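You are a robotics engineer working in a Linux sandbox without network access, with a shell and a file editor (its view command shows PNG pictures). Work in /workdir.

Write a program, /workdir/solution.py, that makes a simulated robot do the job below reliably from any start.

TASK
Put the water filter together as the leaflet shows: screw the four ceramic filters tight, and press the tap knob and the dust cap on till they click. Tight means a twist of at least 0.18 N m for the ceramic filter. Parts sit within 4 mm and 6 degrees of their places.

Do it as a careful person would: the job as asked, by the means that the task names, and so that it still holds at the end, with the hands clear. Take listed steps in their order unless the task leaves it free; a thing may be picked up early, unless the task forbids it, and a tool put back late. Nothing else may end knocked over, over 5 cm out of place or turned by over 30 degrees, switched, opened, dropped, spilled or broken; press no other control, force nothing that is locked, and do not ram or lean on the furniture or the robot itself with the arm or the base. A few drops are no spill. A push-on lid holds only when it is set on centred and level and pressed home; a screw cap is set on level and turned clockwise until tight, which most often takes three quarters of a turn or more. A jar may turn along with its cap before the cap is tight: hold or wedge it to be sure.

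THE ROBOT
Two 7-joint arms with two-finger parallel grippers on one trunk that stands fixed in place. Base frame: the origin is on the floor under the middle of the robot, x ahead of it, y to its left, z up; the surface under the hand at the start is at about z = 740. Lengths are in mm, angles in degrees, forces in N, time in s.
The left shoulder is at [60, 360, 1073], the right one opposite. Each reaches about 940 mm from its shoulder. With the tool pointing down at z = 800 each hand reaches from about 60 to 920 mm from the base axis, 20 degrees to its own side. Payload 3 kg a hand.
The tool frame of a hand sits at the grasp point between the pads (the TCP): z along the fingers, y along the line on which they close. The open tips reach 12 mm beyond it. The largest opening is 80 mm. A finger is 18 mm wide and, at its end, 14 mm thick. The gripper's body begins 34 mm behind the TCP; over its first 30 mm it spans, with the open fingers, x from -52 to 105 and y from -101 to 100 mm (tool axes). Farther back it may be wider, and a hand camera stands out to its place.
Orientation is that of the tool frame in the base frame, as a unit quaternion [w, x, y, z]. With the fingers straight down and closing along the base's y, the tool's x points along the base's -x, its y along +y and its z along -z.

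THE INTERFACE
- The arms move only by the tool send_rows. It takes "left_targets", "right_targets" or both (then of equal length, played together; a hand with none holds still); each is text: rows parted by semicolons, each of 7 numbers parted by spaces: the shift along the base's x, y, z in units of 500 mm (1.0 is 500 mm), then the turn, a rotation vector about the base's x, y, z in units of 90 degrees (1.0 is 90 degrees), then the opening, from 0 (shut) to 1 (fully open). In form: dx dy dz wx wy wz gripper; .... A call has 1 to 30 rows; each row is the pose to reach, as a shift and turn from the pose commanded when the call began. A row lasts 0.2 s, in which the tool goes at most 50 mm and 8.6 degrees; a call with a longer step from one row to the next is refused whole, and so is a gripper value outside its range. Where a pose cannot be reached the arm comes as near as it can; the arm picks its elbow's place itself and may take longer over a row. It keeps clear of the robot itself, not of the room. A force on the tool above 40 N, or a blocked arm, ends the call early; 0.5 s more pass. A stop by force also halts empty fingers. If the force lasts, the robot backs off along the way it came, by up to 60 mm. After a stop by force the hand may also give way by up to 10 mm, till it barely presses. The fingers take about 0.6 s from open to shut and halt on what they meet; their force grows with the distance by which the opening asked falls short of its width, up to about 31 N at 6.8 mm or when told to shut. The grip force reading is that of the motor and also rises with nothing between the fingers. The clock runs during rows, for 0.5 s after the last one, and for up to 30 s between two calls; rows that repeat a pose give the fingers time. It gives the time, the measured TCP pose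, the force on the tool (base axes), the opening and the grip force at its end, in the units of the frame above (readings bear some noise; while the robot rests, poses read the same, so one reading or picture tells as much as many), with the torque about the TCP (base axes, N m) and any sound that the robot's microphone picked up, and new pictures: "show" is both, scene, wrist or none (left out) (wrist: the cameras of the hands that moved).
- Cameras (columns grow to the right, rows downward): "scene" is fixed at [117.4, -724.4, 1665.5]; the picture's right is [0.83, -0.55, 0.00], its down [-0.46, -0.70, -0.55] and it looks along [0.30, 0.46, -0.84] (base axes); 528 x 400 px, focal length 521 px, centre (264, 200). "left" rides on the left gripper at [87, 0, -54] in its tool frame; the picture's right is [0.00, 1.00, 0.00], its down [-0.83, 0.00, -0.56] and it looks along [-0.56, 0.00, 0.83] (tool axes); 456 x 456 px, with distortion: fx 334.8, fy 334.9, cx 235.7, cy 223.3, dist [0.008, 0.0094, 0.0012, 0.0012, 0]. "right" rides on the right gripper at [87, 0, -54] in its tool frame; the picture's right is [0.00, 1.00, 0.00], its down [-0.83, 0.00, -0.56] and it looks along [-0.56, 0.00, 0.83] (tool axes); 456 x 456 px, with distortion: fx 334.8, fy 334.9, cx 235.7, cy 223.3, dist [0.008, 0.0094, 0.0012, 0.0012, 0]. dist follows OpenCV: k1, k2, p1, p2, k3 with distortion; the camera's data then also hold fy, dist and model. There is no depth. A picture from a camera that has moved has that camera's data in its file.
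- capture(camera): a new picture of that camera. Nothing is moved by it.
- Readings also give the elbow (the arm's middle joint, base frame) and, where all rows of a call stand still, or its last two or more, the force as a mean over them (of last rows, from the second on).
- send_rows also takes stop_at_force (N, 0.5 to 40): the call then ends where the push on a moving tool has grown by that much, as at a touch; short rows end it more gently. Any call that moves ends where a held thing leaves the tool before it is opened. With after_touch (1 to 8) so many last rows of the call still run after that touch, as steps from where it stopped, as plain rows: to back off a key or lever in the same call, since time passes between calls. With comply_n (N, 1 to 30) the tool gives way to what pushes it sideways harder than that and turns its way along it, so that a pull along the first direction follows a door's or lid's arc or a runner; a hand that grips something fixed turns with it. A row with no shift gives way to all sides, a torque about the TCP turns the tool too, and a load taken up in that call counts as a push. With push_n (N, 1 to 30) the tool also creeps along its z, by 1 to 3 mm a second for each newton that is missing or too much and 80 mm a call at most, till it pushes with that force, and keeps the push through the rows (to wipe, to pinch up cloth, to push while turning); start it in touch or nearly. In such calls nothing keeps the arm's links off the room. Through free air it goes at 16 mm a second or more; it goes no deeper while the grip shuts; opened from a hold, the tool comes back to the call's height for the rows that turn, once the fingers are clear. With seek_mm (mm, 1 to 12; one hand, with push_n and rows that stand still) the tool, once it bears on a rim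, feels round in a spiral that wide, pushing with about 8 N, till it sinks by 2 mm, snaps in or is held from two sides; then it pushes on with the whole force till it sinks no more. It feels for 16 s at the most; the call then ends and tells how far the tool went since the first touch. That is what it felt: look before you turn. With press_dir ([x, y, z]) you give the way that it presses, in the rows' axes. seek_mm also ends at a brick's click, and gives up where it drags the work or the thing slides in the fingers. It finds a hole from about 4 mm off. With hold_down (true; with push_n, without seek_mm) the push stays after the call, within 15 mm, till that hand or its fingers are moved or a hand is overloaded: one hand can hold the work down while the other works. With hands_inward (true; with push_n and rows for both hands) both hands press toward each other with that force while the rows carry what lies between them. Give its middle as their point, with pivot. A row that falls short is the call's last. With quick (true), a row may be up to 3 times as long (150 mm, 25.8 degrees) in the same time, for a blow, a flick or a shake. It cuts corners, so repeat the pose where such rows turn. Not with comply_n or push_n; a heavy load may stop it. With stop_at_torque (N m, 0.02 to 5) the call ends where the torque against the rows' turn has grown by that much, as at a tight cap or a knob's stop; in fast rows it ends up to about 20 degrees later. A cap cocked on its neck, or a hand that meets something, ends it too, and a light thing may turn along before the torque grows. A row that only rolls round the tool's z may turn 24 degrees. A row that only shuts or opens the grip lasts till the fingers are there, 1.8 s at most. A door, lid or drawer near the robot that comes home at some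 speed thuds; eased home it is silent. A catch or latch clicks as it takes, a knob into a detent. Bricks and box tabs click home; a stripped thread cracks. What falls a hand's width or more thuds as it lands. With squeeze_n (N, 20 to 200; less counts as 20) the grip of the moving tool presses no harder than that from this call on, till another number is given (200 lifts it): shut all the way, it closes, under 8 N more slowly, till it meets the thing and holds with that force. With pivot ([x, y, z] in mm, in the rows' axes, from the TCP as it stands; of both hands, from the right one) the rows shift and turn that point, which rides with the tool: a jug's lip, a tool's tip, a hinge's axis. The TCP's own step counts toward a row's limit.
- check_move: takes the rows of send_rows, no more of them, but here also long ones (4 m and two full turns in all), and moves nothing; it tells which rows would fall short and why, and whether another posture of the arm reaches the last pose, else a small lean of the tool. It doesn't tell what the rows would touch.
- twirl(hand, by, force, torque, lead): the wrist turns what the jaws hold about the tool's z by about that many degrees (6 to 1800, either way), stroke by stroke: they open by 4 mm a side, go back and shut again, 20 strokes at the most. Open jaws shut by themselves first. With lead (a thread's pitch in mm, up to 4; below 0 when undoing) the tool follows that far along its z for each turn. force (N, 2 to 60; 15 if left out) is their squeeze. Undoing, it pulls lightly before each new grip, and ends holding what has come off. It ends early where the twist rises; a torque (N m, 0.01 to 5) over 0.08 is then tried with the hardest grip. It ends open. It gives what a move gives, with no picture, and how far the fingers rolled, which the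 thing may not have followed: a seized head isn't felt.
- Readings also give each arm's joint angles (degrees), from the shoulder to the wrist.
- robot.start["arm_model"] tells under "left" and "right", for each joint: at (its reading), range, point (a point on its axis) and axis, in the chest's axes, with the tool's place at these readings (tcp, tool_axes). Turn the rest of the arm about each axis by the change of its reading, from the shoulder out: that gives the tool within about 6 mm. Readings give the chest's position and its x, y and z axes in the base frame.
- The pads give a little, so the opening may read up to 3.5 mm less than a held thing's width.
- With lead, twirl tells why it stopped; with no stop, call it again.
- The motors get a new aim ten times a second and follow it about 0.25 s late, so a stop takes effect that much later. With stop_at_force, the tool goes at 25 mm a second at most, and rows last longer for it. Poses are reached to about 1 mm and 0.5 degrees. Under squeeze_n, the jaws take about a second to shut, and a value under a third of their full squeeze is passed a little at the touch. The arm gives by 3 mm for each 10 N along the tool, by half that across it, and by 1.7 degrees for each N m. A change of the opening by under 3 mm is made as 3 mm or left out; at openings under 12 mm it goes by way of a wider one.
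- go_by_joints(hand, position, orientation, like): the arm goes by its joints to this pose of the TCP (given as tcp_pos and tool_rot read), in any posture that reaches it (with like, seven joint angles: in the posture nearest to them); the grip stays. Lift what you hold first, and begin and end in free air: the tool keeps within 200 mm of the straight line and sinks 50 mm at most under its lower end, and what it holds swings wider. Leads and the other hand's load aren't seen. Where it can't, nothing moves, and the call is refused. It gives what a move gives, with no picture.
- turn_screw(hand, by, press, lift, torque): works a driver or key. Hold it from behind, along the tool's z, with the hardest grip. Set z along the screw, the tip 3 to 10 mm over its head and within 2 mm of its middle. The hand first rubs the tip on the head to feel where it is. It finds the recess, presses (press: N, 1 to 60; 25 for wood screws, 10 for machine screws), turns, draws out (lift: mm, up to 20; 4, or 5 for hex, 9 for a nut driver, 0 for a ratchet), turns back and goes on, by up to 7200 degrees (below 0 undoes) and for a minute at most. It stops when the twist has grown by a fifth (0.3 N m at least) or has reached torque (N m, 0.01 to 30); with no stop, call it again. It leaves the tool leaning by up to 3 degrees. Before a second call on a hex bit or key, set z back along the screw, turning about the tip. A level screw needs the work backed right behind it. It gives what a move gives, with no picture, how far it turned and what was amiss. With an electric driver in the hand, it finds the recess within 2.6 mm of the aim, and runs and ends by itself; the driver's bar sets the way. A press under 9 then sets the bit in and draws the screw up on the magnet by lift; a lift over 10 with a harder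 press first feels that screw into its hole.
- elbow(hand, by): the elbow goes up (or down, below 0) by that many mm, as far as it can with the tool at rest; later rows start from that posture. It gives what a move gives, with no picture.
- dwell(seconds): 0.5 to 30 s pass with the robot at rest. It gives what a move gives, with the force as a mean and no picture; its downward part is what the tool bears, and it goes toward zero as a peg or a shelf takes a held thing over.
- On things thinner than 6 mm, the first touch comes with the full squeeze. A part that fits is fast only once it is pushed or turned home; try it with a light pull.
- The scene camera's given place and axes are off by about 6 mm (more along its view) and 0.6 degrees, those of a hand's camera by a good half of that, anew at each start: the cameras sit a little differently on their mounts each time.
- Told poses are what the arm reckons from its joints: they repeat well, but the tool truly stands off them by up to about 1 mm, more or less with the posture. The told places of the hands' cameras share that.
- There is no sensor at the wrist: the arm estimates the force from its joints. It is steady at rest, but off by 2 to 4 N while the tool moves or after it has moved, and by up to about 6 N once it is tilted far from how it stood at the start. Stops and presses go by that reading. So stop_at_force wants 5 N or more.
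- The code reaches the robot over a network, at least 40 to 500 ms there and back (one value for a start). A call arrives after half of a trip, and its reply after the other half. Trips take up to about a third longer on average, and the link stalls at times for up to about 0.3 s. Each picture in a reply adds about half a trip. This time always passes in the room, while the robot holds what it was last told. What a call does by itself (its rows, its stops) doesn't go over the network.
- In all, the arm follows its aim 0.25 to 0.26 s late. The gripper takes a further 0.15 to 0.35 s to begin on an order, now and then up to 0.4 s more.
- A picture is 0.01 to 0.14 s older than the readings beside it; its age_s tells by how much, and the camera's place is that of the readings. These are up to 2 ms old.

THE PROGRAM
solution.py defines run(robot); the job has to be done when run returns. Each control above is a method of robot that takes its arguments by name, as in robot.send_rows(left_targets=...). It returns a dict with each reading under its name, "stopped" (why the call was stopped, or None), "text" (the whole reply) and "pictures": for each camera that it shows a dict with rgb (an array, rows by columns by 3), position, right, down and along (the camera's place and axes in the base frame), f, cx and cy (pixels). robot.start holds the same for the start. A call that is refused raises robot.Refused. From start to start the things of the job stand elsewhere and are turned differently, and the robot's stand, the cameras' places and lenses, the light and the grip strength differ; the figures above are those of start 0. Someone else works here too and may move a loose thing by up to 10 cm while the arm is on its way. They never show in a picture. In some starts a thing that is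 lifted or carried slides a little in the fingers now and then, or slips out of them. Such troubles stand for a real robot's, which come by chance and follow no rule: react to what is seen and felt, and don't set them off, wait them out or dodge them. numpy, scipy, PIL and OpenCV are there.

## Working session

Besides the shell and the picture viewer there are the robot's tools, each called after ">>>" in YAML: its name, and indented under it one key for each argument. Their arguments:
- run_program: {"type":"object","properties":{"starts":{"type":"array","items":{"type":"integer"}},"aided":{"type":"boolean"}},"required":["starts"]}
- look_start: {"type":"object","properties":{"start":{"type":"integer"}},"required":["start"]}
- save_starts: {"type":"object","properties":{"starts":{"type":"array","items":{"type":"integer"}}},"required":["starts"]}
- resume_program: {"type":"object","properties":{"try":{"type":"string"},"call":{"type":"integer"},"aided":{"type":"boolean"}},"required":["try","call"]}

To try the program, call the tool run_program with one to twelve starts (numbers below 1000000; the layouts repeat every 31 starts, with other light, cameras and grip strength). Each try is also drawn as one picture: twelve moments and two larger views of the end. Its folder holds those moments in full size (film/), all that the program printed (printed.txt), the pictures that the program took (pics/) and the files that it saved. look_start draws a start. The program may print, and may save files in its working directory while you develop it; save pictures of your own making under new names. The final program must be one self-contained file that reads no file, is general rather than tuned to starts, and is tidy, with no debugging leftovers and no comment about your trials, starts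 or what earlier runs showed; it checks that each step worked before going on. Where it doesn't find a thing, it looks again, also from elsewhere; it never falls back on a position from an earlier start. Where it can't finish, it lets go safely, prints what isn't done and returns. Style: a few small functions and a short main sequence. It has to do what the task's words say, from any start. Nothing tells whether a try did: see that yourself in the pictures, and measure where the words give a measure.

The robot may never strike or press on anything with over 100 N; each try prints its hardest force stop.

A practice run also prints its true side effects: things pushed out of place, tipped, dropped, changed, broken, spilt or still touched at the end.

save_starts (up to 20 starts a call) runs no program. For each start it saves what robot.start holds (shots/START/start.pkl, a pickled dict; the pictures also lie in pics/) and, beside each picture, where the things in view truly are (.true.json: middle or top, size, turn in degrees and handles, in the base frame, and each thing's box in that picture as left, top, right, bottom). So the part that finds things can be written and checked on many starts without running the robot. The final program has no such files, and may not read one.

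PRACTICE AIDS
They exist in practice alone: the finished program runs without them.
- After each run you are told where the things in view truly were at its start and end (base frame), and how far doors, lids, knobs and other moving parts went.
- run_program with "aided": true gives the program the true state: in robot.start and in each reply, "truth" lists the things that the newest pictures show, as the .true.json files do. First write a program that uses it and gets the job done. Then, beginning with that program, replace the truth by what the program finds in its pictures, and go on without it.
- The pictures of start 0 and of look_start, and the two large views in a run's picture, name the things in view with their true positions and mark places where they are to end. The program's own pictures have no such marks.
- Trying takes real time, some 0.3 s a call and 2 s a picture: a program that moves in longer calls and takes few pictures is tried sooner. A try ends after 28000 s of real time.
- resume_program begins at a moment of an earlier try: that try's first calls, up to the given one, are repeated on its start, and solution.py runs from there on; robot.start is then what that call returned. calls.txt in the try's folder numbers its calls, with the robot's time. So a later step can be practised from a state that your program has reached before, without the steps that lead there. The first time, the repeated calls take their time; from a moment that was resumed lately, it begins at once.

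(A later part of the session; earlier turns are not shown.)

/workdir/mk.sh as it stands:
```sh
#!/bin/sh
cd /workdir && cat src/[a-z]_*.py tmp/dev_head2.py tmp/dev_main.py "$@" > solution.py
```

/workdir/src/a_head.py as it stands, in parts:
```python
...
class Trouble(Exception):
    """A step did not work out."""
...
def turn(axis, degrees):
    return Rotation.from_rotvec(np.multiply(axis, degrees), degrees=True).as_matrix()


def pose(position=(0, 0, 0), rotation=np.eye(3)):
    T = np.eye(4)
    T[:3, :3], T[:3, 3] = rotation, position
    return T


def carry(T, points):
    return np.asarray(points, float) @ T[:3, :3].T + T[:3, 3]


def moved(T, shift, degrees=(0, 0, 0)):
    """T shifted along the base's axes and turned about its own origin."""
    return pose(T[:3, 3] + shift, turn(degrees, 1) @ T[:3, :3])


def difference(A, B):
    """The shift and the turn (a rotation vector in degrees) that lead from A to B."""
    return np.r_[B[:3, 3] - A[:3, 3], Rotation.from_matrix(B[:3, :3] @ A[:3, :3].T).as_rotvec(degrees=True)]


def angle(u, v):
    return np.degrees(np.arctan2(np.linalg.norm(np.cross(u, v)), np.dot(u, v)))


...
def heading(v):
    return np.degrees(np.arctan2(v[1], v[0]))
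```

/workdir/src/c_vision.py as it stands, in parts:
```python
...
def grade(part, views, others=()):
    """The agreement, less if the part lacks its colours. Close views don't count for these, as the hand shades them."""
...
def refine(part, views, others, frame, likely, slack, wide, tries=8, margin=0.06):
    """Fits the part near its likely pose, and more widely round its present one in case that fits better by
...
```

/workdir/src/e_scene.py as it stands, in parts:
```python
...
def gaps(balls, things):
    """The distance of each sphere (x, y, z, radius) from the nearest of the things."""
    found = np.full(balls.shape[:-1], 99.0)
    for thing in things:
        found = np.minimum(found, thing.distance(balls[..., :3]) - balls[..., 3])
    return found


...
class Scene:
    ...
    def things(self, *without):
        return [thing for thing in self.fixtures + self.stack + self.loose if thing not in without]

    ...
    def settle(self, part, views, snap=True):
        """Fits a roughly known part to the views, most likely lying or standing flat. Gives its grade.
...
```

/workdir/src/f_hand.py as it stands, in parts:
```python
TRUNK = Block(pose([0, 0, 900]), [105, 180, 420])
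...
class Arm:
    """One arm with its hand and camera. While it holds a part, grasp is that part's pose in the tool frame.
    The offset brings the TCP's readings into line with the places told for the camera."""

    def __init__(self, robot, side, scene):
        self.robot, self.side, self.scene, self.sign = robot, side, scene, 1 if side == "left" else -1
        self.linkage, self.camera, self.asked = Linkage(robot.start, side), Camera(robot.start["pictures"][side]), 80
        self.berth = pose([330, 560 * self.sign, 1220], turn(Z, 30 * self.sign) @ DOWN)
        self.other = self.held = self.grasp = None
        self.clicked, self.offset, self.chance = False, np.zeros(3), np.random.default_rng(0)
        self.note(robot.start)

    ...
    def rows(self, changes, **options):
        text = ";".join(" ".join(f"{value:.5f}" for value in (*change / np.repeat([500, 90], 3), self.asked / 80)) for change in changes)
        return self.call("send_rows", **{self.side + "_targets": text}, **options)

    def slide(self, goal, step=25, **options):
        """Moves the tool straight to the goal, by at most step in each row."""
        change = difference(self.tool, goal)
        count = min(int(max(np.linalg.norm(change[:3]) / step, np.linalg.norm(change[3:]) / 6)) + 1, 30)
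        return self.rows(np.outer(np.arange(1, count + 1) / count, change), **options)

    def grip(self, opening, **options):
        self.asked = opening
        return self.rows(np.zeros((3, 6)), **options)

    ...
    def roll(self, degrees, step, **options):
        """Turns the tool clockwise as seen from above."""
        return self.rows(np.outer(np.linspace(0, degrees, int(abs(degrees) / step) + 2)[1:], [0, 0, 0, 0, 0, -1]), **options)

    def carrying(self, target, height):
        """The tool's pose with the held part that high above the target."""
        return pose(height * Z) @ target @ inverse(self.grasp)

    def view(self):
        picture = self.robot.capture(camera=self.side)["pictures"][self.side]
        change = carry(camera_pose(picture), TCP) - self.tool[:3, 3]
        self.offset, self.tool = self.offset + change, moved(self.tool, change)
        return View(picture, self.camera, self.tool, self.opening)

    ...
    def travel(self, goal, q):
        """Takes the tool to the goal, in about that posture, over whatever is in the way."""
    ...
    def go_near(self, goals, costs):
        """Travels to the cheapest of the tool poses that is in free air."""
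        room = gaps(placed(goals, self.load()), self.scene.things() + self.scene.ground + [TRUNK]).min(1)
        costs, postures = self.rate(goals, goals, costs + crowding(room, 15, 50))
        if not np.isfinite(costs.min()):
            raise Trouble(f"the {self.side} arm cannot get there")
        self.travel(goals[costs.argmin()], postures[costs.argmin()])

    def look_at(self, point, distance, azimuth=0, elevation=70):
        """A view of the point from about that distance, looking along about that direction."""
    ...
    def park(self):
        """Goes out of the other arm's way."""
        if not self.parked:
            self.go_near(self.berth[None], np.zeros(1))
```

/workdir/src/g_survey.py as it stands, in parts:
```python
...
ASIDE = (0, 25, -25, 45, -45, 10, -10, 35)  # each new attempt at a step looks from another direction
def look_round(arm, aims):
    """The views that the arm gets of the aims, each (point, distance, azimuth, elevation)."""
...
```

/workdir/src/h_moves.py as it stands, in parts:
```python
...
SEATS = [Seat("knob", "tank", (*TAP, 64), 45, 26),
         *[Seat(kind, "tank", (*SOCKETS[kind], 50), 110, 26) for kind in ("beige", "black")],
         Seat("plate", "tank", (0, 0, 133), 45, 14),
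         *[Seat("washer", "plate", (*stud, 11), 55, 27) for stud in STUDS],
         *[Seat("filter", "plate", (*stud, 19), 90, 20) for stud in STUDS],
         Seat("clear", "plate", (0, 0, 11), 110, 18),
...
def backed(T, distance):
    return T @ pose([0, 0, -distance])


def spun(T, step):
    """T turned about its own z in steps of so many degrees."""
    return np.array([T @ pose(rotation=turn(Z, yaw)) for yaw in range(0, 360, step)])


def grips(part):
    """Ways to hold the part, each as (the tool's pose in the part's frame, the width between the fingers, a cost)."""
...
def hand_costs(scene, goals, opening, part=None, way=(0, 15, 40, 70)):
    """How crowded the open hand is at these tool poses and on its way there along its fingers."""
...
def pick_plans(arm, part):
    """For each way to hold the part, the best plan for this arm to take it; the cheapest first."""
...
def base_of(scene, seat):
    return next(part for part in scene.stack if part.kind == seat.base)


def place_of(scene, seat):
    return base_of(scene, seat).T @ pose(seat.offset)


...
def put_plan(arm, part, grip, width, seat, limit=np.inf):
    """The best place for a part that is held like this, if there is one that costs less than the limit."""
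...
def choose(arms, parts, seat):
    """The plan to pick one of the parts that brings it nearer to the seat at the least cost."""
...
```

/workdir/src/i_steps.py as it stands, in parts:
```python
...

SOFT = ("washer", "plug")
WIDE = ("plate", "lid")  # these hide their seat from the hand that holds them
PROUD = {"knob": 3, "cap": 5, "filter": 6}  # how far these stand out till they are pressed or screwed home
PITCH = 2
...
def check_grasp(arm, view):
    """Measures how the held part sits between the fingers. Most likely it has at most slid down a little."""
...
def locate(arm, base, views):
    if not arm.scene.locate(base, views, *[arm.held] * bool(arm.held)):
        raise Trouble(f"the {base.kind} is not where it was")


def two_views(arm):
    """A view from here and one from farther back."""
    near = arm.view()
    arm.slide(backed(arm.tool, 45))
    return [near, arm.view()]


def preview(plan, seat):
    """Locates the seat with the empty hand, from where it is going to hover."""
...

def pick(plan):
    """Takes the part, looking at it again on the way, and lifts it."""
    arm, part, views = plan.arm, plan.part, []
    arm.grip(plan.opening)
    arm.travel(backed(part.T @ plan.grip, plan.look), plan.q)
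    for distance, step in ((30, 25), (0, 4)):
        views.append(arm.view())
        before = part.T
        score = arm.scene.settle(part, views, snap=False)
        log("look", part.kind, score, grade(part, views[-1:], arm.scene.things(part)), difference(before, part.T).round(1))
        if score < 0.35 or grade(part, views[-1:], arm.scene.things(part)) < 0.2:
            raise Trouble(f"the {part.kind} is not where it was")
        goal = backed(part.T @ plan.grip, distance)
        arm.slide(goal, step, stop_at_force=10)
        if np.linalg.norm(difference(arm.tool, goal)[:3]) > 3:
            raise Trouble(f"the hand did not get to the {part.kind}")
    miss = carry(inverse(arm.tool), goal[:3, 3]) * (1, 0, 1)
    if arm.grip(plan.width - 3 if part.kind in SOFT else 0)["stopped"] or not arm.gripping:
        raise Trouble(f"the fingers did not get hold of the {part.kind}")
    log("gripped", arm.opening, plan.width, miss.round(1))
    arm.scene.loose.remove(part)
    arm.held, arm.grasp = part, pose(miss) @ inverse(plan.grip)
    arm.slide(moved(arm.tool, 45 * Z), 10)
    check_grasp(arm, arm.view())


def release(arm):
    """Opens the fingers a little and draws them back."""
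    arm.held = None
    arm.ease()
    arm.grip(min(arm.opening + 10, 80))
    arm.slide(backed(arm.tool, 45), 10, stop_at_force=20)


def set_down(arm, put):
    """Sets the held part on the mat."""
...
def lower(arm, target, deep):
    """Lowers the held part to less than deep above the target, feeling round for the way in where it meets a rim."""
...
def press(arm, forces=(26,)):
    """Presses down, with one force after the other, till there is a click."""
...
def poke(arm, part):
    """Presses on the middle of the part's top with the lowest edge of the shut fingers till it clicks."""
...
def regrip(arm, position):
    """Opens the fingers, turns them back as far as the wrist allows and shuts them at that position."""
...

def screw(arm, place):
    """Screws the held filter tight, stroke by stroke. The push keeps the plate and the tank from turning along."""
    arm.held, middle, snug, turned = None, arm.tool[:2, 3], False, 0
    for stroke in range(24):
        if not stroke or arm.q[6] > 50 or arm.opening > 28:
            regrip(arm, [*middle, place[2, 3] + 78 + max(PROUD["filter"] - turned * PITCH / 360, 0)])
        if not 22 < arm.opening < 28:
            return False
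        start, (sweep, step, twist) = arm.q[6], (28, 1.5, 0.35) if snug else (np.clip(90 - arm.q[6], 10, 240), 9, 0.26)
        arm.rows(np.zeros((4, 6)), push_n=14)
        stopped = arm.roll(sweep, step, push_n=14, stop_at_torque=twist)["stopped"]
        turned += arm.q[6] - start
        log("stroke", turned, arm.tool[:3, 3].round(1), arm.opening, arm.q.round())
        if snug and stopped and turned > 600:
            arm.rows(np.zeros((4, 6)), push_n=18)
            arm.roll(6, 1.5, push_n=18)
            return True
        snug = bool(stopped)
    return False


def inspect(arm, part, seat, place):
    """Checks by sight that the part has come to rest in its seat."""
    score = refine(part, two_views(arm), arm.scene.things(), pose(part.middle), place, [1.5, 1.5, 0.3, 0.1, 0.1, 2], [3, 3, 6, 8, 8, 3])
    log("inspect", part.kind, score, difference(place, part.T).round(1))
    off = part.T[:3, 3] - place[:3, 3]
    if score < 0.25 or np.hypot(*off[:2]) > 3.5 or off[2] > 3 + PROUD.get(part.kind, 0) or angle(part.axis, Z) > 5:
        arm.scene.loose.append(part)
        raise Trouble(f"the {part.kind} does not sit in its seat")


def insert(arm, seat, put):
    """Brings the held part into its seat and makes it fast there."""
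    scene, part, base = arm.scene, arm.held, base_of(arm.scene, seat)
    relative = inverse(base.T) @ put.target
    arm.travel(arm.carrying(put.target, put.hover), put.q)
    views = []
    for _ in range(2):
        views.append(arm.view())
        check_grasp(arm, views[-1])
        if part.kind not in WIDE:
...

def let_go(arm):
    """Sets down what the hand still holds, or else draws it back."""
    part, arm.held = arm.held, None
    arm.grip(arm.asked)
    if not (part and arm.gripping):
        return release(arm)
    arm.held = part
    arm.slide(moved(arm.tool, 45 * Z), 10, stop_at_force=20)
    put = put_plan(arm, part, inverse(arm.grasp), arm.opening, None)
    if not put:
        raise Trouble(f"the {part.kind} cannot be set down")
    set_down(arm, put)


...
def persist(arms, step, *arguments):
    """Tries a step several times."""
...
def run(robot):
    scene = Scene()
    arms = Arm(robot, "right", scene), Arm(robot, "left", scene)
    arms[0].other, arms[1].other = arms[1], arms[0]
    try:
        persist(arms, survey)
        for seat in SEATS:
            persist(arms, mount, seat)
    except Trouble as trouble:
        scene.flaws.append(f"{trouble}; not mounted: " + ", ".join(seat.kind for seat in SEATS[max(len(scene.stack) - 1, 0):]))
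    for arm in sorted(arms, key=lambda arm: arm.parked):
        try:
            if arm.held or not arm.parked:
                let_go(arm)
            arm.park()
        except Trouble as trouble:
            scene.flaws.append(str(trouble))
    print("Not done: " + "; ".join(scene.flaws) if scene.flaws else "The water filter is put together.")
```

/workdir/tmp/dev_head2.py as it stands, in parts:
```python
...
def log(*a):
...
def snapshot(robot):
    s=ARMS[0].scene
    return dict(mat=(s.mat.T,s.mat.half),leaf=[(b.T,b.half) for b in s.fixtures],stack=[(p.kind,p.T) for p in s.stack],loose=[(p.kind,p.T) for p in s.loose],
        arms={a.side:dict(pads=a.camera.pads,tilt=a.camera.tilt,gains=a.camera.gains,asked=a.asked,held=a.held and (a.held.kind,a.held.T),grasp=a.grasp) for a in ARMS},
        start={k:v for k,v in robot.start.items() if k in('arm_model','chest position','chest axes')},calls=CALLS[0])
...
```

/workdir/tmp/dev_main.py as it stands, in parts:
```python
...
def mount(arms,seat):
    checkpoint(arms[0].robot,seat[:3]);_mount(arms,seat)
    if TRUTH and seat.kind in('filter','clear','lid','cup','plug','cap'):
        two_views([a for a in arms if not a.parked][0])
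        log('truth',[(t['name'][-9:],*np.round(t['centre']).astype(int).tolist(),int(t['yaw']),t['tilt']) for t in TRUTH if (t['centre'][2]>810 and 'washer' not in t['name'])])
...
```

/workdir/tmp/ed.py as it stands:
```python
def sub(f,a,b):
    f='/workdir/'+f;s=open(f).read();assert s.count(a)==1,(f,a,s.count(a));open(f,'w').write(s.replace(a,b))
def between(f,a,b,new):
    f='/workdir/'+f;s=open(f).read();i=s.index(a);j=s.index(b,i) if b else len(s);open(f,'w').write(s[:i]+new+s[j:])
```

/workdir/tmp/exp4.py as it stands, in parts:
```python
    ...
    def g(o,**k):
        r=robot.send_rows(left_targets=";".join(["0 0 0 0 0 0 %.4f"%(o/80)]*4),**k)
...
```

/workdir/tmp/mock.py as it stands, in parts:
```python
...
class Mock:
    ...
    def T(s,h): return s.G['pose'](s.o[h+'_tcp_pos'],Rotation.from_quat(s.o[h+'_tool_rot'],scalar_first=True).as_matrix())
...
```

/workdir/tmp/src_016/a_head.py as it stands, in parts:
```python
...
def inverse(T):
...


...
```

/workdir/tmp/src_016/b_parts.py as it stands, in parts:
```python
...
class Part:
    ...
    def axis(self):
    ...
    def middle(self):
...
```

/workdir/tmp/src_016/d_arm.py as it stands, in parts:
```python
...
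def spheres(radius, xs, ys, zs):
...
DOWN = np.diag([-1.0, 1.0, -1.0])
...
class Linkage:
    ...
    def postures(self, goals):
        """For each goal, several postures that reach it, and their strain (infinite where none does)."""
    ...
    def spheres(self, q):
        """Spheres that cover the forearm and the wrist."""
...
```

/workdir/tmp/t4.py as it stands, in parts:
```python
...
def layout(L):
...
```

View /workdir/runs/020_start32/film.png

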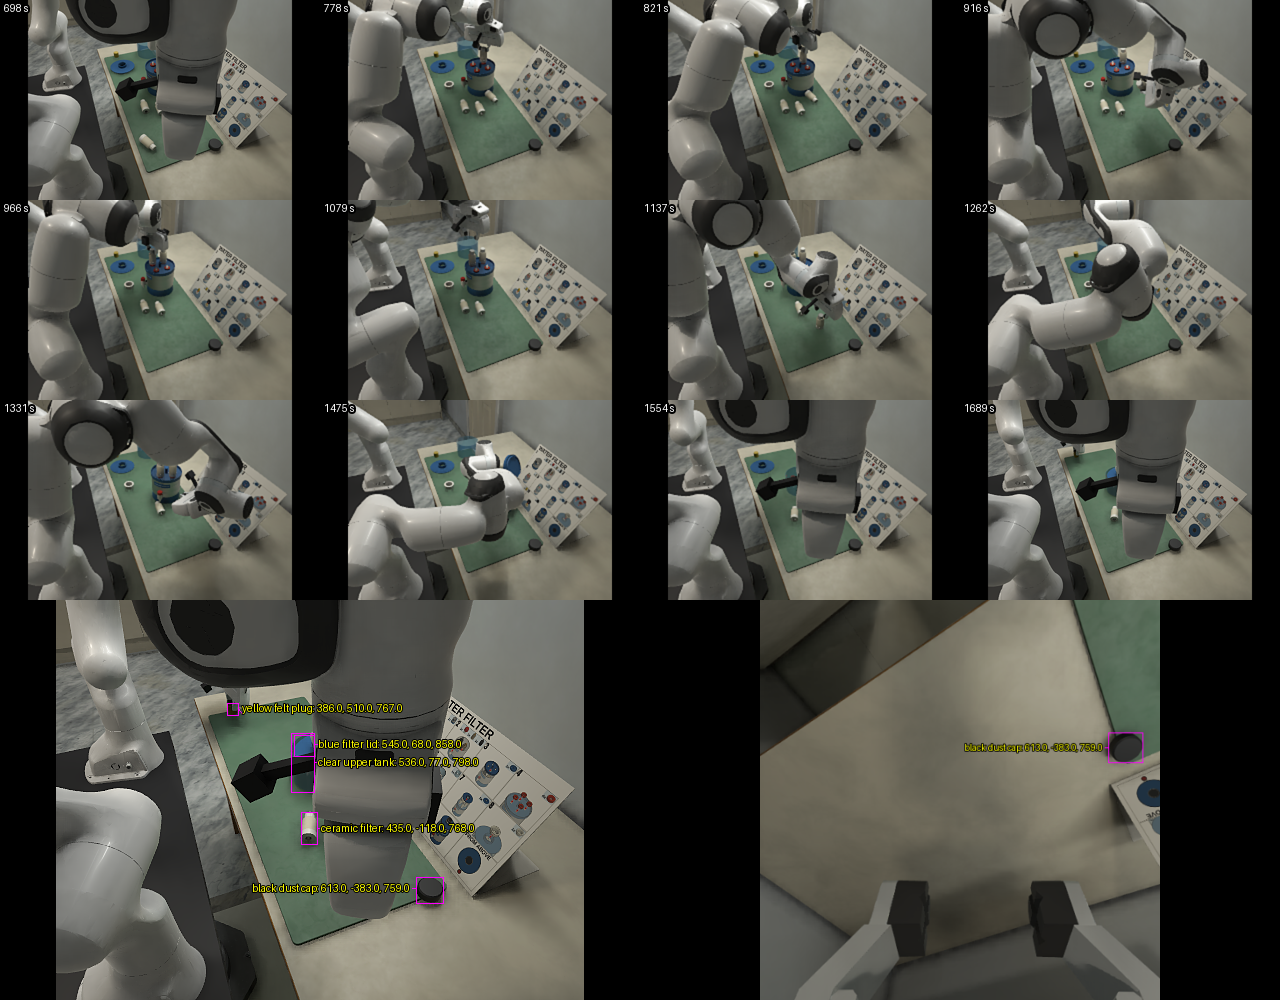

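```bash
cd /workdir && python3 - <<'E'
import sys; sys.path.insert(0,'tmp')
from ed import *
f='src/i_steps.py'
sub(f,'SOFT = ("washer", "plug")\n','SQUEEZED = {"washer": 26.8, "plug": 16}  # the openings to ask for with the soft parts\n')
between(f,'def pick(','def release(','''def take(plan):
    """Grips the part, looking at it again on the way."""
    arm, part, views = plan.arm, plan.part, []
    arm.grip(plan.opening)
    arm.travel(backed(part.T @ plan.grip, plan.look), plan.q)
    for distance, step in ((30, 25), (0, 4)):
        views.append(arm.view())
        before = part.T
        score = arm.scene.settle(part, views, snap=False)
        log("look", part.kind, score, grade(part, views[-1:], arm.scene.things(part)), difference(before, part.T).round(1))
        if score < 0.35 or grade(part, views[-1:], arm.scene.things(part)) < 0.2:
            raise Trouble(f"the {part.kind} is not where it was")
        goal = backed(part.T @ plan.grip, distance)
        arm.slide(goal, step, stop_at_force=10)
        if np.linalg.norm(difference(arm.tool, goal)[:3]) > 3:
            raise Trouble(f"the hand did not get to the {part.kind}")
    miss = carry(inverse(arm.tool), goal[:3, 3]) * (1, 0, 1)
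    stopped = arm.grip(SQUEEZED.get(part.kind, 0))["stopped"]
    if stopped and arm.grip(arm.asked)["stopped"] or not arm.gripping:
        raise Trouble(f"the fingers did not get hold of the {part.kind}")
    log("gripped", arm.opening, plan.width, miss.round(1))
    arm.scene.loose.remove(part)
    arm.held, arm.grasp, arm.width = part, pose(miss) @ inverse(plan.grip), plan.width


''')
sub(f,'arm.grip(min(arm.opening + 10, 80))','arm.grip(min(max(arm.opening, arm.width) + 9, 80))')
between(f,'def screw(','def let_go(','''def screw(arm, place):
    """Screws the held filter tight, stroke by stroke. The push keeps the plate and the tank from turning along."""
    proud = np.clip(arm.held.T[2, 3] - place[2, 3], 0, PROUD["filter"])
    arm.held, middle, snug = None, arm.tool[:2, 3], False
    for stroke in range(24):
        if not stroke or arm.q[6] > 60 or arm.opening > 28:
            regrip(arm, [*middle, place[2, 3] + 78.5 + max(proud, 0)])
        if not 22 < arm.opening < 28:
            return False
        start, (sweep, step, twist) = heading(arm.tool[:, 0]), (28, 1.5, 0.35) if snug else (np.clip(90 - arm.q[6], 10, 240), 9, 0.26)
        arm.rows(np.zeros((4, 6)), push_n=14)
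        stopped = arm.roll(sweep, step, push_n=14, stop_at_torque=twist)["stopped"]
        proud -= PITCH * ((start - heading(arm.tool[:, 0]) + 30) % 360 - 30) / 360
        log("stroke", proud, arm.tool[:3, 3].round(1), arm.opening, arm.q.round())
        if snug and stopped and proud < 1.5:
            arm.rows(np.zeros((4, 6)), push_n=18)
            arm.roll(5, 1.5, push_n=18)
            return True
        snug = bool(stopped)
    return False


def sits(part, place):
    """Whether the part is in that place, if not yet fast."""
    off = part.T[:3, 3] - place[:3, 3]
    return np.hypot(*off[:2]) < 3.5 and abs(off[2]) < 3 + PROUD.get(part.kind, 0) and angle(part.axis, Z) < 5


def inspect(arm, part, place):
    """Checks by sight that the part has come to rest in its place."""
    score = refine(part, two_views(arm), arm.scene.things(part), pose(part.middle), place, [1.5, 1.5, 0.3, 0.1, 0.1, 2], [3, 3, 6, 8, 8, 3])
    log("inspect", part.kind, score, difference(place, part.T).round(1))
    return score > 0.25 and sits(part, place)


def insert(arm, seat, put):
    """Brings the held part into its seat. Gives its pose there."""
    part, base = arm.held, base_of(arm.scene, seat)
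    relative = inverse(base.T) @ put.target
    arm.travel(arm.carrying(put.target, put.hover), put.q)
    views = []
    for _ in range(2):
        views.append(arm.view())
        check_grasp(arm, views[-1])
        if part.kind not in WIDE:
            locate(arm, base, views)
        arm.slide(arm.carrying(base.T @ relative, seat.entry), 10, stop_at_force=10)
    lower(arm, base.T @ relative, (seat.entry - 6 + PROUD.get(part.kind, 0)) / 2)
    return base.T @ relative


def fasten(arm, place):
    """Makes the held part fast in its place, lets go of it and checks it."""
    scene, part = arm.scene, arm.held
    fast = part.kind in PROUD and (screw(arm, place) if part.kind == "filter" else press(arm))
    release(arm)
    if not fast and (not inspect(arm, part, place) or part.kind == "filter"):
        scene.loose.append(part)
        raise Trouble(f"the {part.kind} does not sit as it should")
    if not fast and part.kind in PROUD and not poke(arm, part):
        scene.flaws.append(f"the {part.kind} did not click")
    part.T = place
    scene.stack.append(part)


def mount(arms, seat):
    """Fills the seat, by way of a spot on the mat if the part has to be stood up or gripped anew."""
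    scene = arms[0].scene
    for _ in range(4):
        parts, place = [part for part in scene.loose if part.kind == seat.kind], place_of(scene, seat)
        plan = choose(arms, [part for part in parts if sits(part, place)] or parts, seat)
        arm = plan.arm
        arm.other.park()
        if seat.kind in WIDE:
            preview(plan, seat)
        take(plan)
        arm.clicked = False
        if seat.kind != "plate" and sits(arm.held, place):
            return fasten(arm, place)
        arm.slide(moved(arm.tool, 45 * Z), 10)
        check_grasp(arm, arm.view())
        put = put_plan(arm, arm.held, inverse(arm.grasp), arm.width, seat)
        if not put:
            raise Trouble(f"there is no place for the {seat.kind} as it is held")
        log("put", put.cost, put.final, put.target[:3, 3].round(), put.q.round())
        if put.final:
            return fasten(arm, insert(arm, seat, put))
        set_down(arm, put)
    raise Trouble(f"no grip brings the {seat.kind} to its seat")


def square(arms):
    """Screwing may turn the plate on the tank. Fingers that close in on a filter's proper place turn it back."""
    scene, arm = arms[0].scene, min(arms, key=lambda arm: arm.parked)
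    tank, filters = scene.stack[0], [part for part in scene.stack if part.kind == "filter"]
    toward = heading(-tank.T[:, 0]) + ASIDE[scene.mishaps]
    arm.grip(48)
    locate(arm, tank, look_round(arm, [(carry(tank.T, (50, 0, 110)), 260, toward + aside, 68) for aside in (-70, 70)]))
    goals = np.array([pose(carry(part.T, 79 * Z), turn(Z, heading(part.middle - tank.middle) + yaw) @ DOWN) for part in filters for yaw in (0, 180)])
    best = arm.go_near(backed(goals, 50), np.zeros(len(goals)))
    arm.slide(goals[best], 5, stop_at_force=10)
    arm.grip(26.5)
    arm.width = 26.5
    release(arm)
    part = filters[best // 2]
    if not inspect(arm, Part("filter", part.T), part.T):
        raise Trouble("the plate is not square on the tank")


# ---------------------------------------------------------------- getting over trouble

''')
sub(f,'put_plan(arm, part, inverse(arm.grasp), arm.opening, None)','put_plan(arm, part, inverse(arm.grasp), arm.width, None)')
sub(f,'''        for seat in SEATS:
            persist(arms, mount, seat)
''','''        for seat in SEATS:
            if seat.kind == "clear":
                persist(arms, square)
            persist(arms, mount, seat)
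''')
sub(f,'''    score = refine(part, two_views(arm), arm.scene.things(part), pose(part.middle)''','''    others = [thing for thing in arm.scene.things() if thing.T is not place]
    score = refine(part, two_views(arm), others, pose(part.middle)''')
f='src/f_hand.py'
sub(f,'''        """Travels to the cheapest of the tool poses that is in free air."""''','''        """Travels to the cheapest of the tool poses that is in free air. Gives its index."""''')
sub(f,'''        self.travel(goals[costs.argmin()], postures[costs.argmin()])
''','''        self.travel(goals[costs.argmin()], postures[costs.argmin()])
        return costs.argmin()
''')
sub(f,'self.clicked, self.offset, self.chance = False, np.zeros(3), np.random.default_rng(0)','self.width, self.clicked, self.offset, self.chance = 0, False, np.zeros(3), np.random.default_rng(0)')
sub(f,'While it holds a part, grasp is that part\'s pose in the tool frame.','While it holds a part, grasp is that part\'s pose in the tool frame\n    and width its size between the fingers.')
E
cat tmp/mocktest.py; cat tmp/mock.py
```

```text
import runpy,sys,os,glob,json,pickle,time,traceback
sys.path.insert(0,'/workdir/tmp')
from mock import *
import vlib,t4
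def one(L):
    os.makedirs(f'/tmp/mk/{L}',exist_ok=True);os.chdir(f'/tmp/mk/{L}')
    G={};exec(compile(open('/workdir/solution.py').read(),'solution.py','exec'),G)
    def survey(arms):
        sc=arms[0].scene;G['ARMS'][:]=arms;s=t4.layout(L)[0]
        sc.mat=G['Block'](s.mat.T,s.mat.half);sc.fixtures=[G['Block'](b.T,b.half) for b in s.fixtures];sc.stack=[G['Part'](p.kind,p.T) for p in s.stack];sc.loose=[G['Part'](p.kind,p.T) for p in s.loose]
        n=lambda k,P:sum(p.kind==k for p in P)
        G['SEATS'][:]=[seat for i,seat in enumerate(G['SEATS']) if n(seat.kind,G['SEATS'][:i+1])<=n(seat.kind,sc.loose) and (seat.base=='tank' or n(seat.base,sc.loose))]
        if len(G['SEATS'])<17: print('only',len(G['SEATS']))
    G['survey']=survey;G['Arm'].view=lambda s:None;G['refine']=lambda *a,**k:.8;G['grade']=lambda *a,**k:.8;G['hook']=lambda r:None
    G['screw']=G['press']=lambda a:True;G['Scene'].update=lambda *a:None;G['checkpoint']=lambda *a:None
    m=Mock(G,L);oldpick=G['pick'];oldrel=G['release']
    def pick(plan): m.width[plan.arm.side]=plan.width;oldpick(plan)
    def rel(arm): m.width[arm.side]=0;return oldrel(arm)
    old=G['Arm'].travel
    def travel(a,goal,q):
        try: old(a,goal,q)
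        except G['Trouble']:
            print('  noway',a.side,a.q.round(),a.tool[:3,3].round(),q.round(),goal[:3,3].round());pickle.dump((G['snapshot'](m),a.side,[(b.q,b.tool,b.opening) for b in G['ARMS']],goal,q),open('/tmp/mk/noway.pkl','wb'));raise
    G['Arm'].travel=travel
    G['pick']=pick;G['release']=rel;t0=time.process_time()
    G['run'](m);print('layout',L,m.n,'calls','%.0f s'%(time.process_time()-t0),flush=True)
for L in sys.argv[1:]: one(int(L))
import sys,pickle,glob,json,copy
import numpy as np
from scipy.spatial.transform import Rotation
class Mock:
    class Refused(Exception): pass
    def __init__(s,G,layout):
        s.G=G;s.start=pickle.load(open(f'/workdir/shots/{layout}/start.pkl','rb'));s.o={k:v for k,v in s.start.items()};s.n=0
        s.L={h:G['Linkage'](s.start,h) for h in('left','right')};s.width={'left':0,'right':0}
    def T(s,h): return s.G['pose'](s.o[h+'_tcp_pos'],Rotation.from_quat(s.o[h+'_tool_rot'],scalar_first=True).as_matrix())
    def set(s,h,T,q):
        q,ok=s.L[h].solve(T[None],np.array([q],float))
        if not ok[0]: print('   mock: unreachable',h,T[:3,3].round(),q.round())
        s.o[h+'_tcp_pos']=T[:3,3].tolist();s.o[h+'_tool_rot']=Rotation.from_matrix(T[:3,:3]).as_quat(scalar_first=True).tolist();s.o[h+'_joint angles']=q[0].tolist()
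    def go_by_joints(s,hand,position,orientation,like):
        s.n+=1;s.set(hand,s.G['pose'](position,Rotation.from_quat(orientation,scalar_first=True).as_matrix()),like);return dict(s.o)
    def send_rows(s,**k):
        s.n+=1
        for h in('left','right'):
            if h+'_targets' in k:
                R=np.array([[float(x) for x in r.split()] for r in k[h+'_targets'].split(';')]);r=R[-1]
                D=np.diff(np.r_[np.zeros((1,7)),R],axis=0)
                if len(R)>30 or np.linalg.norm(D[:,:3],axis=1).max()*500>50 or np.linalg.norm(D[:,3:6],axis=1).max()*90>8.6: raise s.Refused('rows')
                s.set(h,s.G['moved'](s.T(h),r[:3]*500,r[3:6]*90),s.o[h+'_joint angles']);s.o[h+'_opening']=max(r[6]*80,s.width[h])
        return dict(s.o)
    def capture(s,camera):
        p=dict(s.start['pictures'][camera]);return dict(pictures={camera:p})
```

```bash
cd /workdir && python3 - <<'E'
import sys; sys.path.insert(0,'tmp')
from ed import *
f='src/i_steps.py'
sub(f,'''    others = [thing for thing in arm.scene.things() if thing.T is not place]
    score = refine(part, two_views(arm), others, pose(part.middle)''','''    score = refine(part, two_views(arm), arm.scene.things(part), pose(part.middle)''')
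sub(f,'''    part = filters[best // 2]
    if not inspect(arm, Part("filter", part.T), part.T):
        raise''','''    part, place = filters[best // 2], filters[best // 2].T
    fits, part.T = inspect(arm, part, place), place
    if not fits:
        raise''')
f='tmp/mocktest.py'
sub(f,"G['screw']=G['press']=lambda a:True;","G['screw']=G['press']=G['inspect']=lambda *a:True;G['Scene'].locate=lambda *a:True;G['Scene'].settle=lambda *a,**k:.8;")
sub(f,"oldpick=G['pick']","oldpick=G['take']")
sub(f,"G['pick']=pick;","G['take']=pick;")
sub(f,"m.width[plan.arm.side]=plan.width;","m.width[plan.arm.side]=plan.width-.2;")
f='tmp/dev_head2.py'
sub(f,"held=a.held and (a.held.kind,a.held.T),grasp=a.grasp) for","held=a.held and (a.held.kind,a.held.T),grasp=a.grasp) for")
f='tmp/dev_main.py'
sub(f,"if TRUTH and seat.kind in('filter','clear','lid','cup','plug','cap'):","if TRUTH and seat.kind in('clear','cap'):")
E
./mk.sh; export OMP_NUM_THREADS=1 OPENBLAS_NUM_THREADS=1; (timeout 550 python3 tmp/mocktest.py 0 2 4 6 8 > tmp/o1.txt 2>&1 &  timeout 550 python3 tmp/mocktest.py 1 3 5 7 9 > tmp/o2.txt 2>&1; wait); cat tmp/o1.txt tmp/o2.txt
```

```text
only 14
Trouble: no knob can be reached
Trouble: no knob can be reached
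Trouble: no knob can be reached
Trouble: no knob can be reached
Trouble: no knob can be reached
Trouble: no knob can be reached
Trouble: no knob can be reached
Trouble: no knob can be reached
Not done: too much trouble with one step; not mounted: knob, beige, black, plate, washer, washer, washer, washer, filter, filter, filter, filter, plug, cap
layout 0 135 calls 80 s
only 15
The water filter is put together.
layout 2 354 calls 80 s
only 13
   mock: unreachable right [ 380. -270.  854.] [[ 12.  -7.   4. 168.   2.  19.  -0.]]
   mock: unreachable right [ 380. -270.  869.] [[ 11. -11.   5. 168.   3.  23.  -1.]]
The water filter is put together.
layout 4 316 calls 85 s
only 15
Trouble: no knob can be reached
Trouble: no knob can be reached
Trouble: no knob can be reached
Trouble: no knob can be reached
Trouble: no knob can be reached
Trouble: no knob can be reached
Trouble: no knob can be reached
Trouble: no knob can be reached
Not done: too much trouble with one step; not mounted: knob, beige, black, plate, washer, washer, washer, washer, filter, filter, filter, filter, clear, lid, cup
layout 6 137 calls 70 s
only 15
The water filter is put together.
layout 8 339 calls 82 s
only 15
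The water filter is put together.
layout 1 377 calls 105 s
only 15
The water filter is put together.
layout 3 341 calls 79 s
only 15
Trouble: no grip brings the knob to its seat
Trouble: no grip brings the knob to its seat
Trouble: no grip brings the knob to its seat
Trouble: no grip brings the knob to its seat
Trouble: no grip brings the knob to its seat
Trouble: no grip brings the knob to its seat
Trouble: no grip brings the knob to its seat
Trouble: no grip brings the knob to its seat
Not done: too much trouble with one step; not mounted: knob, beige, black, plate, washer, washer, washer, washer, filter, filter, filter, clear, lid, cup, plug
layout 5 476 calls 211 s
only 15
Trouble: no filter can be reached
Trouble: no filter can be reached
Trouble: no filter can be reached
Trouble: no filter can be reached
Trouble: no filter can be reached
Trouble: no filter can be reached
Trouble: no filter can be reached
Trouble: no filter can be reached
Not done: too much trouble with one step; not mounted: filter, clear, lid, cup, plug
layout 7 369 calls 106 s
```

```bash
cd /workdir; cat tmp/t4.py; grep -v "^ *[0-9]* \(look\|grasp\|gripped\|down\|base\)" /tmp/mk/5/log.txt | cut -c1-200 | head -14; head -2 /tmp/mk/0/log.txt;  head -2 /tmp/mk/6/log.txt; head -2 /tmp/mk/7/log.txt; grep "plan filter" /tmp/mk/7/log.txt
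```

```text
from vlib import *
import time
np.set_printoptions(suppress=True,linewidth=170,precision=1)
def log(*a): pass
def layout(L):
    class R: start=pickle.load(open(f'/workdir/shots/{L}/start.pkl','rb'))
    T=[]
    for f in glob.glob(f'/workdir/shots/{L}/pics/*.true.json'):
        t=json.load(open(f));T+=t if isinstance(t,list) else t.get('things',t)
    P=truthparts(T);sc=Scene();tank=[p for p in P if p.kind=='tank'][0];sc.stack=[tank];sc.loose=[p for p in P if p is not tank];
    foot=tank.T[0,3]-60+180+45;n=np.array([-.866,0,.5]);sc.fixtures=[Block(pose([foot,-310,TABLE],np.c_[-Y,np.cross(n,-Y),n])@pose([0,140,-98]),[250,180,100])]
    sc.mat=Block(pose([tank.T[0,3]-60,tank.T[1,3],TABLE]),[180,460,9])
    for p in sc.loose:
        low=p.T[2,3]+p.shape.lowest(p.T[:3,:3]);p.T[2,3]+=(TABLE if sc.mat.distance(p.middle*[1,1,0]+Z*745)>0 else MAT)-low
        if 15<p.tilt<60 and p.kind=='washer':
            d=p.middle-sc.mat.T[:3,3];out=X*np.sign(d[0]) if abs(abs(d[0])-180)<abs(abs(d[1])-460) else Y*np.sign(d[1])
            R_=turn(np.cross(Z,out),p.tilt);e=sc.mat.T[:3,3]+out*(180 if out[0] else 460);c=p.middle.copy();c+=out*((e-c)@out+4)
            p.T=resting('washer',R_,np.r_[c[:2],TABLE])
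    arms=Arm(R,'right',sc),Arm(R,'left',sc);arms[0].other,arms[1].other=arms[1],arms[0]
    return sc,arms
if __name__=='__main__':
  for L in map(int,sys.argv[1:]):
    sc,arms=layout(L)
    for p in sc.loose:
        d=np.hypot(p.middle[0]-60,abs(p.middle[1])-360)
        if d<300:
            t0=time.time();out=[]
            for a in sorted(arms,key=lambda a:-a.sign*p.middle[1]):
                pl=pick_plans(a,p)
                out.append(pl and (round(float(pl[0].cost),1),int(angle((p.T@pl[0].grip)[:3,2],-Z)),pl[0].look,pl[0].q.round().astype(int).tolist()))
            print(L,p.kind,int(d),int(angle(p.axis,Z)),*out,'%.1fs'%(time.time()-t0))
   2 plan knob [ 559. -338.  762.] 17.04 1.61 right 90.0 [ -4.  14.   5. 139.  -2.  28. -60.]
   3 put 15.23 False [ 540. -173.  762.] [  7.  21.  10. 136.  -9.  24. -65.]
   8 plan knob [ 540. -190.  762.] 16.8 1.27 right 90.0 [  5.  15.  13. 136.  -7.  29. -67.]
   9 put 15.17 False [ 540. -173.  762.] [  7.  21.  10. 136.  -9.  24. -65.]
  13 plan knob [ 540. -190.  762.] 16.8 1.27 right 90.0 [  5.  15.  13. 136.  -7.  29. -67.]
  14 put 15.17 False [ 540. -173.  762.] [  7.  21.  10. 136.  -9.  24. -65.]
  18 plan knob [ 540. -190.  762.] 16.8 1.27 right 90.0 [  5.  15.  13. 136.  -7.  29. -67.]
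  19 put 15.17 False [ 540. -173.  762.] [  7.  21.  10. 136.  -9.  24. -65.]
  20 TROUBLE no grip brings the knob to its seat
  26 plan knob [ 540. -190.  762.] 17.8 1.78 right 90.0 [ -0.  15.  18. 136.  -9.  29. -65.]
  27 put 15.43 False [ 548. -175.  762.] [  4.  20.  13. 137. -11.  24. -33.]
  32 plan knob [ 540. -190.  762.] 17.72 1.97 right 90.0 [  2.  15.  16. 137.  -9.  28. -35.]
  32 put 15.4 False [ 548. -175.  762.] [ 23.  20.  -4. 137.   4.  23. -44.]
  37 plan knob [ 540. -190.  762.] 17.36 1.61 right 90.0 [  9.  15.   9. 137.  -5.  28. -38.]
   2 TROUBLE no knob can be reached
   9 TROUBLE no knob can be reached
   2 TROUBLE no knob can be reached
  10 TROUBLE no knob can be reached
   2 plan knob [ 381. -459.  753.] 18.06 12.63 right 90.0 [  6.   7. -12. 163.  87.   8. -29.]
   3 look knob 0.8 0.8 [0. 0. 0. 0. 0. 0.]
  27 plan filter [386. -39. 768.] 17.15 2.33 right 72.0 [ 31.  18.  12. 127.  -1.  53.  11.]
  31 plan filter [ 520. -250.  768.] 5.06 3.03 right 64.0 [   7.   26.    4.  114.    3.   65. -171.]
  34 plan filter [ 520. -250.  789.] 1.65 0.98 right 0.0 [ 12.   2.   2. 142.  -0.  36.  -1.]
  39 plan filter [689. -91. 768.] 19.93 5.35 right 72.0 [ 9. 53. 12. 68.  6. 75.  9.]
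  43 plan filter [ 520. -250.  768.] 4.97 2.9 right 64.0 [   7.   26.    4.  114.    3.   65. -171.]
  45 plan filter [ 520. -250.  789.] 1.86 1.0 right 0.0 [ 12.   2.   2. 142.  -0.  36.  -1.]
```

```bash
cd /workdir && cat > tmp/t8.py <<'E'
from t4 import *
def diag(L,kind,near=None):
    sc,arms=layout(L)
    for p in [p for p in sc.loose if p.kind==kind and (near is None or np.linalg.norm(p.middle[:2]-near)<30)]:
        print(L,kind,p.middle.round(),'axis',p.axis.round(2),'mat',sc.mat.T[:2,3].round(),'tank',sc.stack[0].T[:2,3].round(),round(heading(sc.stack[0].T[:,0])))
        print('  near',[(o.kind,*(o.middle-p.middle)[:2].round().astype(int).tolist(),int(angle(o.axis,Z))) for o in sc.loose+sc.stack if o is not p and np.linalg.norm((o.middle-p.middle)[:2])<140+o.shape.radius])
        rolls = range(0, 360, 15) if p.axis[2] > 0.6 else (0, 180, -12, 12, 168, 192, -24, 24, 156, 204)
        turns = np.array([pose(rotation=turn(Z, heading(p.T[2, :2]) + roll)) for roll in rolls])
        print('  hand',[(int(round(heading([-g[2,2],-g[0,2]]))),round(float(hand_costs(sc,p.T@turns@g,w+8,p).min()),1)) for g,w,c in grips(p)][::3])
        for a in arms:
            pl=pick_plans(a,p)
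            print('  ',a.side,[(int(round(angle(q.grip[:3,2],-Z))),round(float(q.cost),1)) for q in pl][:10])
if __name__=='__main__':
    for x in sys.argv[1:]:
        L,k=x.split(':');diag(int(L),k)
E
cd tmp && export OMP_NUM_THREADS=1 OPENBLAS_NUM_THREADS=1 && python3 t8.py 0:knob 6:knob 24:knob 5:knob 7:filter
```

```text
0 knob [ 395. -144.  762.] axis [-0.6  0.8  0. ] mat [433. -20.] tank [493. -20.] 87
  near [('filter', -13, -88, 89), ('filter', -41, 72, 89), ('washer', -116, 37, 0), ('tank', 98, 124, 0)]
  hand [(-72, inf), (-64, inf), (-56, inf), (-48, inf), (-40, inf), (-32, inf), (32, inf), (40, inf), (48, inf), (56, inf), (64, inf), (72, inf), (90, inf)]
   right []
   left []
6 knob [ 530. -349.  762.] axis [ 0.7 -0.7  0. ] mat [430.  70.] tank [490.  70.] -180
  near [('filter', 56, 21, 89), ('filter', -35, 82, 89), ('filter', 47, 98, 89), ('washer', -56, -131, 0)]
  hand [(-72, inf), (-64, inf), (-56, inf), (-48, inf), (-40, inf), (-32, inf), (32, inf), (40, inf), (48, inf), (56, inf), (64, inf), (72, inf), (90, inf)]
   right []
   left []
24 knob [ 254. -190.  762.] axis [-1.   0.1  0. ] mat [426. 126.] tank [486. 126.] -180
  near [('cap', 27, -137, 0), ('filter', 105, -46, 89), ('filter', 64, 55, 89)]
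  hand [(-72, inf), (-64, inf), (-56, inf), (-48, inf), (-40, inf), (-32, inf), (32, inf), (40, inf), (48, inf), (56, inf), (64, inf), (72, inf), (90, 0.7)]
   right [(90, 26.0), (90, 26.1), (90, 26.6)]
   left [(90, 5.7), (90, 6.3), (90, 7.3)]
5 knob [ 559. -338.  762.] axis [-0.5 -0.9  0. ] mat [430.  20.] tank [490.  20.] -180
  near [('filter', 22, -110, 78), ('washer', 12, 52, 0)]
  hand [(-72, 2.4), (-64, 3.3), (-56, inf), (-48, inf), (-40, inf), (-32, inf), (32, inf), (40, inf), (48, inf), (56, inf), (64, 8.0), (72, 3.5), (90, 0.7)]
   right [(90, 1.6), (90, 1.9), (90, 2.6), (72, 2.8), (64, 3.0), (72, 3.4), (72, 3.5), (64, 3.7), (72, 3.7), (72, 4.2)]
   left []
7 filter [689. -91. 768.] axis [1.  0.1 0. ] mat [530.  20.] tank [590.  20.] -180
  near [('filter', -114, -23, 89), ('washer', -51, -77, 0), ('tank', -100, 111, 0)]
  hand [(-72, 1.5), (-64, 2.0), (-56, 5.1), (-48, inf), (-40, inf), (-32, inf), (32, inf), (40, inf), (48, inf), (56, inf), (64, inf), (72, inf), (90, inf)]
   right [(72, 3.3), (72, 3.8), (72, 3.8), (64, 7.5), (64, 7.8), (64, 8.5)]
   left []
7 filter [ 575. -114.  768.] axis [1.  0.3 0. ] mat [530.  20.] tank [590.  20.] -180
  near [('filter', 114, 23, 89), ('washer', 63, -54, 0), ('beige', -130, -22, 0), ('tank', 14, 134, 0)]
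  hand [(-72, inf), (-64, inf), (-56, inf), (-48, inf), (-40, inf), (-32, inf), (32, inf), (40, inf), (48, inf), (56, inf), (64, inf), (72, inf), (90, inf)]
   right []
   left []
7 filter [386. -39. 768.] axis [0.8 0.5 0. ] mat [530.  20.] tank [590.  20.] -180
  near [('washer', -17, 61, 0), ('beige', 59, -97, 0), ('tank', 204, 59, 0)]
  hand [(-72, inf), (-64, inf), (-56, inf), (-48, inf), (-40, inf), (-32, inf), (32, inf), (40, inf), (48, inf), (56, inf), (64, inf), (72, inf), (90, 7.4)]
   right [(72, 3.4), (72, 3.5), (64, 3.7), (64, 4.0), (56, 7.2), (56, 7.2), (90, 9.6), (90, 9.9), (90, 10.9)]
   left [(72, 4.1), (72, 4.2), (64, 4.3), (64, 4.6), (56, 7.6), (56, 7.7), (90, 9.6), (90, 10.1), (90, 10.9)]
```

```bash
cd /workdir && cat > tmp/t9.py <<'E'
from t4 import *
L=int(sys.argv[1]);sc,arms=layout(L);p=[p for p in sc.loose if p.kind=='knob'][0];seat=SEATS[0]
T=spun(place_of(sc,seat),15);print(place_of(sc,seat)[:3,3])
for g,w,c in grips(p):
    s=int(round(heading([-g[2,2],-g[0,2]])))
    if abs(s)<56: continue
    goals=T@g;hc=np.maximum(hand_costs(sc,pose(1.5*Z)@goals,w+9),hand_costs(sc,pose(seat.hover/2*Z)@goals,w,way=(0,)))
    out=[]
    for a in arms:
        a.other.q=np.array([20,0,0,130,0,50,0.]);
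        for i in np.nonzero(np.isfinite(hc))[0]:
            q,st=a.linkage.postures(goals[i][None]);j=st[0].argmin()
            if np.isfinite(st[0,j]): out.append((a.side[0],int(heading(goals[i][:3,2])),round(float(st[0,j]),1),int(gaps(a.linkage.spheres(q[0,j][None]),sc.things()+sc.ground+[TRUNK]).min())))
    print(s,c,[(int(heading(goals[i][:3,2])),round(float(hc[i]),1)) for i in np.nonzero(np.isfinite(hc))[0]],'\n     ',out)
E
cd tmp && export OMP_NUM_THREADS=1 OPENBLAS_NUM_THREADS=1 && python3 t9.py 5
```

```text
[391.5  20.  813. ]
-72 0.0 [] 
      []
-72 1.0 [] 
      []
-72 1.75 [] 
      []
-64 0.0 [] 
      []
-64 1.0 [] 
      []
-64 1.75 [(45, 7.4)] 
      [('l', 45, 4.6, 78)]
-56 0.0 [(15, 6.0), (30, 8.0)] 
      [('r', 15, 14.0, -43), ('r', 30, 26.5, 2), ('l', 30, 5.1, -148)]
-56 1.0 [(30, 3.3)] 
      [('r', 30, 26.3, 3), ('l', 30, 5.1, -145)]
-56 1.75 [(30, 2.0)] 
      [('r', 30, 26.2, 3), ('l', 30, 5.1, -144)]
56 0.0 [(15, 5.1), (30, 3.0), (-30, 3.0), (-14, 5.1)] 
      [('r', 15, 11.7, 5), ('r', 30, 24.3, 38), ('r', -30, 1.1, -18), ('r', -14, 1.6, -15), ('l', 15, 2.1, -5), ('l', 30, 1.1, -13), ('l', -30, 29.3, 50), ('l', -14, 14.2, 14)]
56 1.0 [(30, 0.1), (-30, 0.1)] 
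      [('r', 30, 24.1, 37), ('r', -30, 1.0, -19), ('l', 30, 1.1, -13), ('l', -30, 29.1, 46)]
56 1.75 [(30, 0.0), (-30, 0.0)] 
      [('r', 30, 24.0, 35), ('r', -30, 1.0, -20), ('l', 30, 1.1, -14), ('l', -30, 29.0, 43)]
64 0.0 [(30, 4.7), (-30, 4.7)] 
      [('r', 30, 26.7, 14), ('r', -30, 1.2, -21), ('l', 30, 1.2, -19), ('l', -30, 31.5, 14)]
64 1.0 [(30, 3.2), (-30, 3.2)] 
      [('r', 30, 26.5, 15), ('r', -30, 1.2, -22), ('l', 30, 1.2, -20), ('l', -30, 31.4, 13)]
64 1.75 [(30, 4.4), (45, 3.0), (-45, 3.0), (-30, 4.4)] 
      [('r', 30, 26.3, 15), ('r', -45, 1.0, -18), ('r', -30, 1.2, -23), ('l', 30, 1.2, -21), ('l', 45, 1.0, -15), ('l', -30, 31.2, 13)]
72 0.0 [] 
      []
72 1.0 [] 
      []
72 1.75 [(45, 3.0), (-45, 3.0)] 
      [('r', -45, 1.2, -22), ('l', 45, 1.1, -17)]
90 0.0 [] 
      []
90 1.0 [] 
      []
90 1.75 [] 
      []
```

```bash
cd /workdir && python3 -c "
import cv2
a=cv2.imread('shots/5/pics/'+[f for f in __import__('os').listdir('shots/5/pics') if 'scene.png' in f][0]);import glob
b=cv2.imread(sorted(glob.glob('runs/019_start32/film/*'))[9]);print(b.shape)
import numpy as np
cv2.imwrite('tmp/a.png',np.hstack([cv2.resize(a,None,fx=1.6,fy=1.6),cv2.resize(b,(845,640))]))"; grep -h REFUSED runs/*/log.txt | cut -c1-330 | head -20
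```

```text
(400, 640, 3)
  80   REFUSED go_by_joints [-2.0, 8.0, 16.0, 116.0, 5.0, 60.0, 48.0] -> [-5.0, 6.0, 15.0, 120.0, 7.0, 58.0, 59.0] [598.0, 249.0, 1014.0] the washer slipped
 162   REFUSED go_by_joints [-6.0, 16.0, 17.0, 123.0, -6.0, 42.0, -68.0] -> [-4.0, 16.0, 15.0, 122.0, -6.0, 42.0, -72.0] [620.0, 250.0, 920.0] the washer slipped
 116   REFUSED go_by_joints [15.0, -14.0, 11.0, 134.0, 3.0, 59.0, -6.0] -> [15.0, -14.0, 11.0, 134.0, 3.0, 59.0, -6.0] [479.0, 150.0, 1066.0] the black slipped
 150   REFUSED send_rows [20.0, 9.0, 6.0, 143.0, -1.0, 28.0, -65.0] -> 0 0 the black slipped
 175   REFUSED send_rows [16.0, 10.0, 10.0, 144.0, -4.0, 27.0, -31.0] -> 0 0 the black slipped
 216   REFUSED go_by_joints [24.0, 20.0, 0.0, 104.0, -1.0, 57.0, -51.0] -> [29.0, 23.0, 3.0, 97.0, -2.0, 61.0, -62.0] [619.0, -12.0, 1002.0] the washer slipped
 342   REFUSED go_by_joints [23.0, 14.0, -0.0, 128.0, 1.0, 38.0, -18.0] -> [27.0, 17.0, -4.0, 129.0, 2.0, 34.0, -18.0] [559.0, -150.0, 875.0] the filter slipped
```

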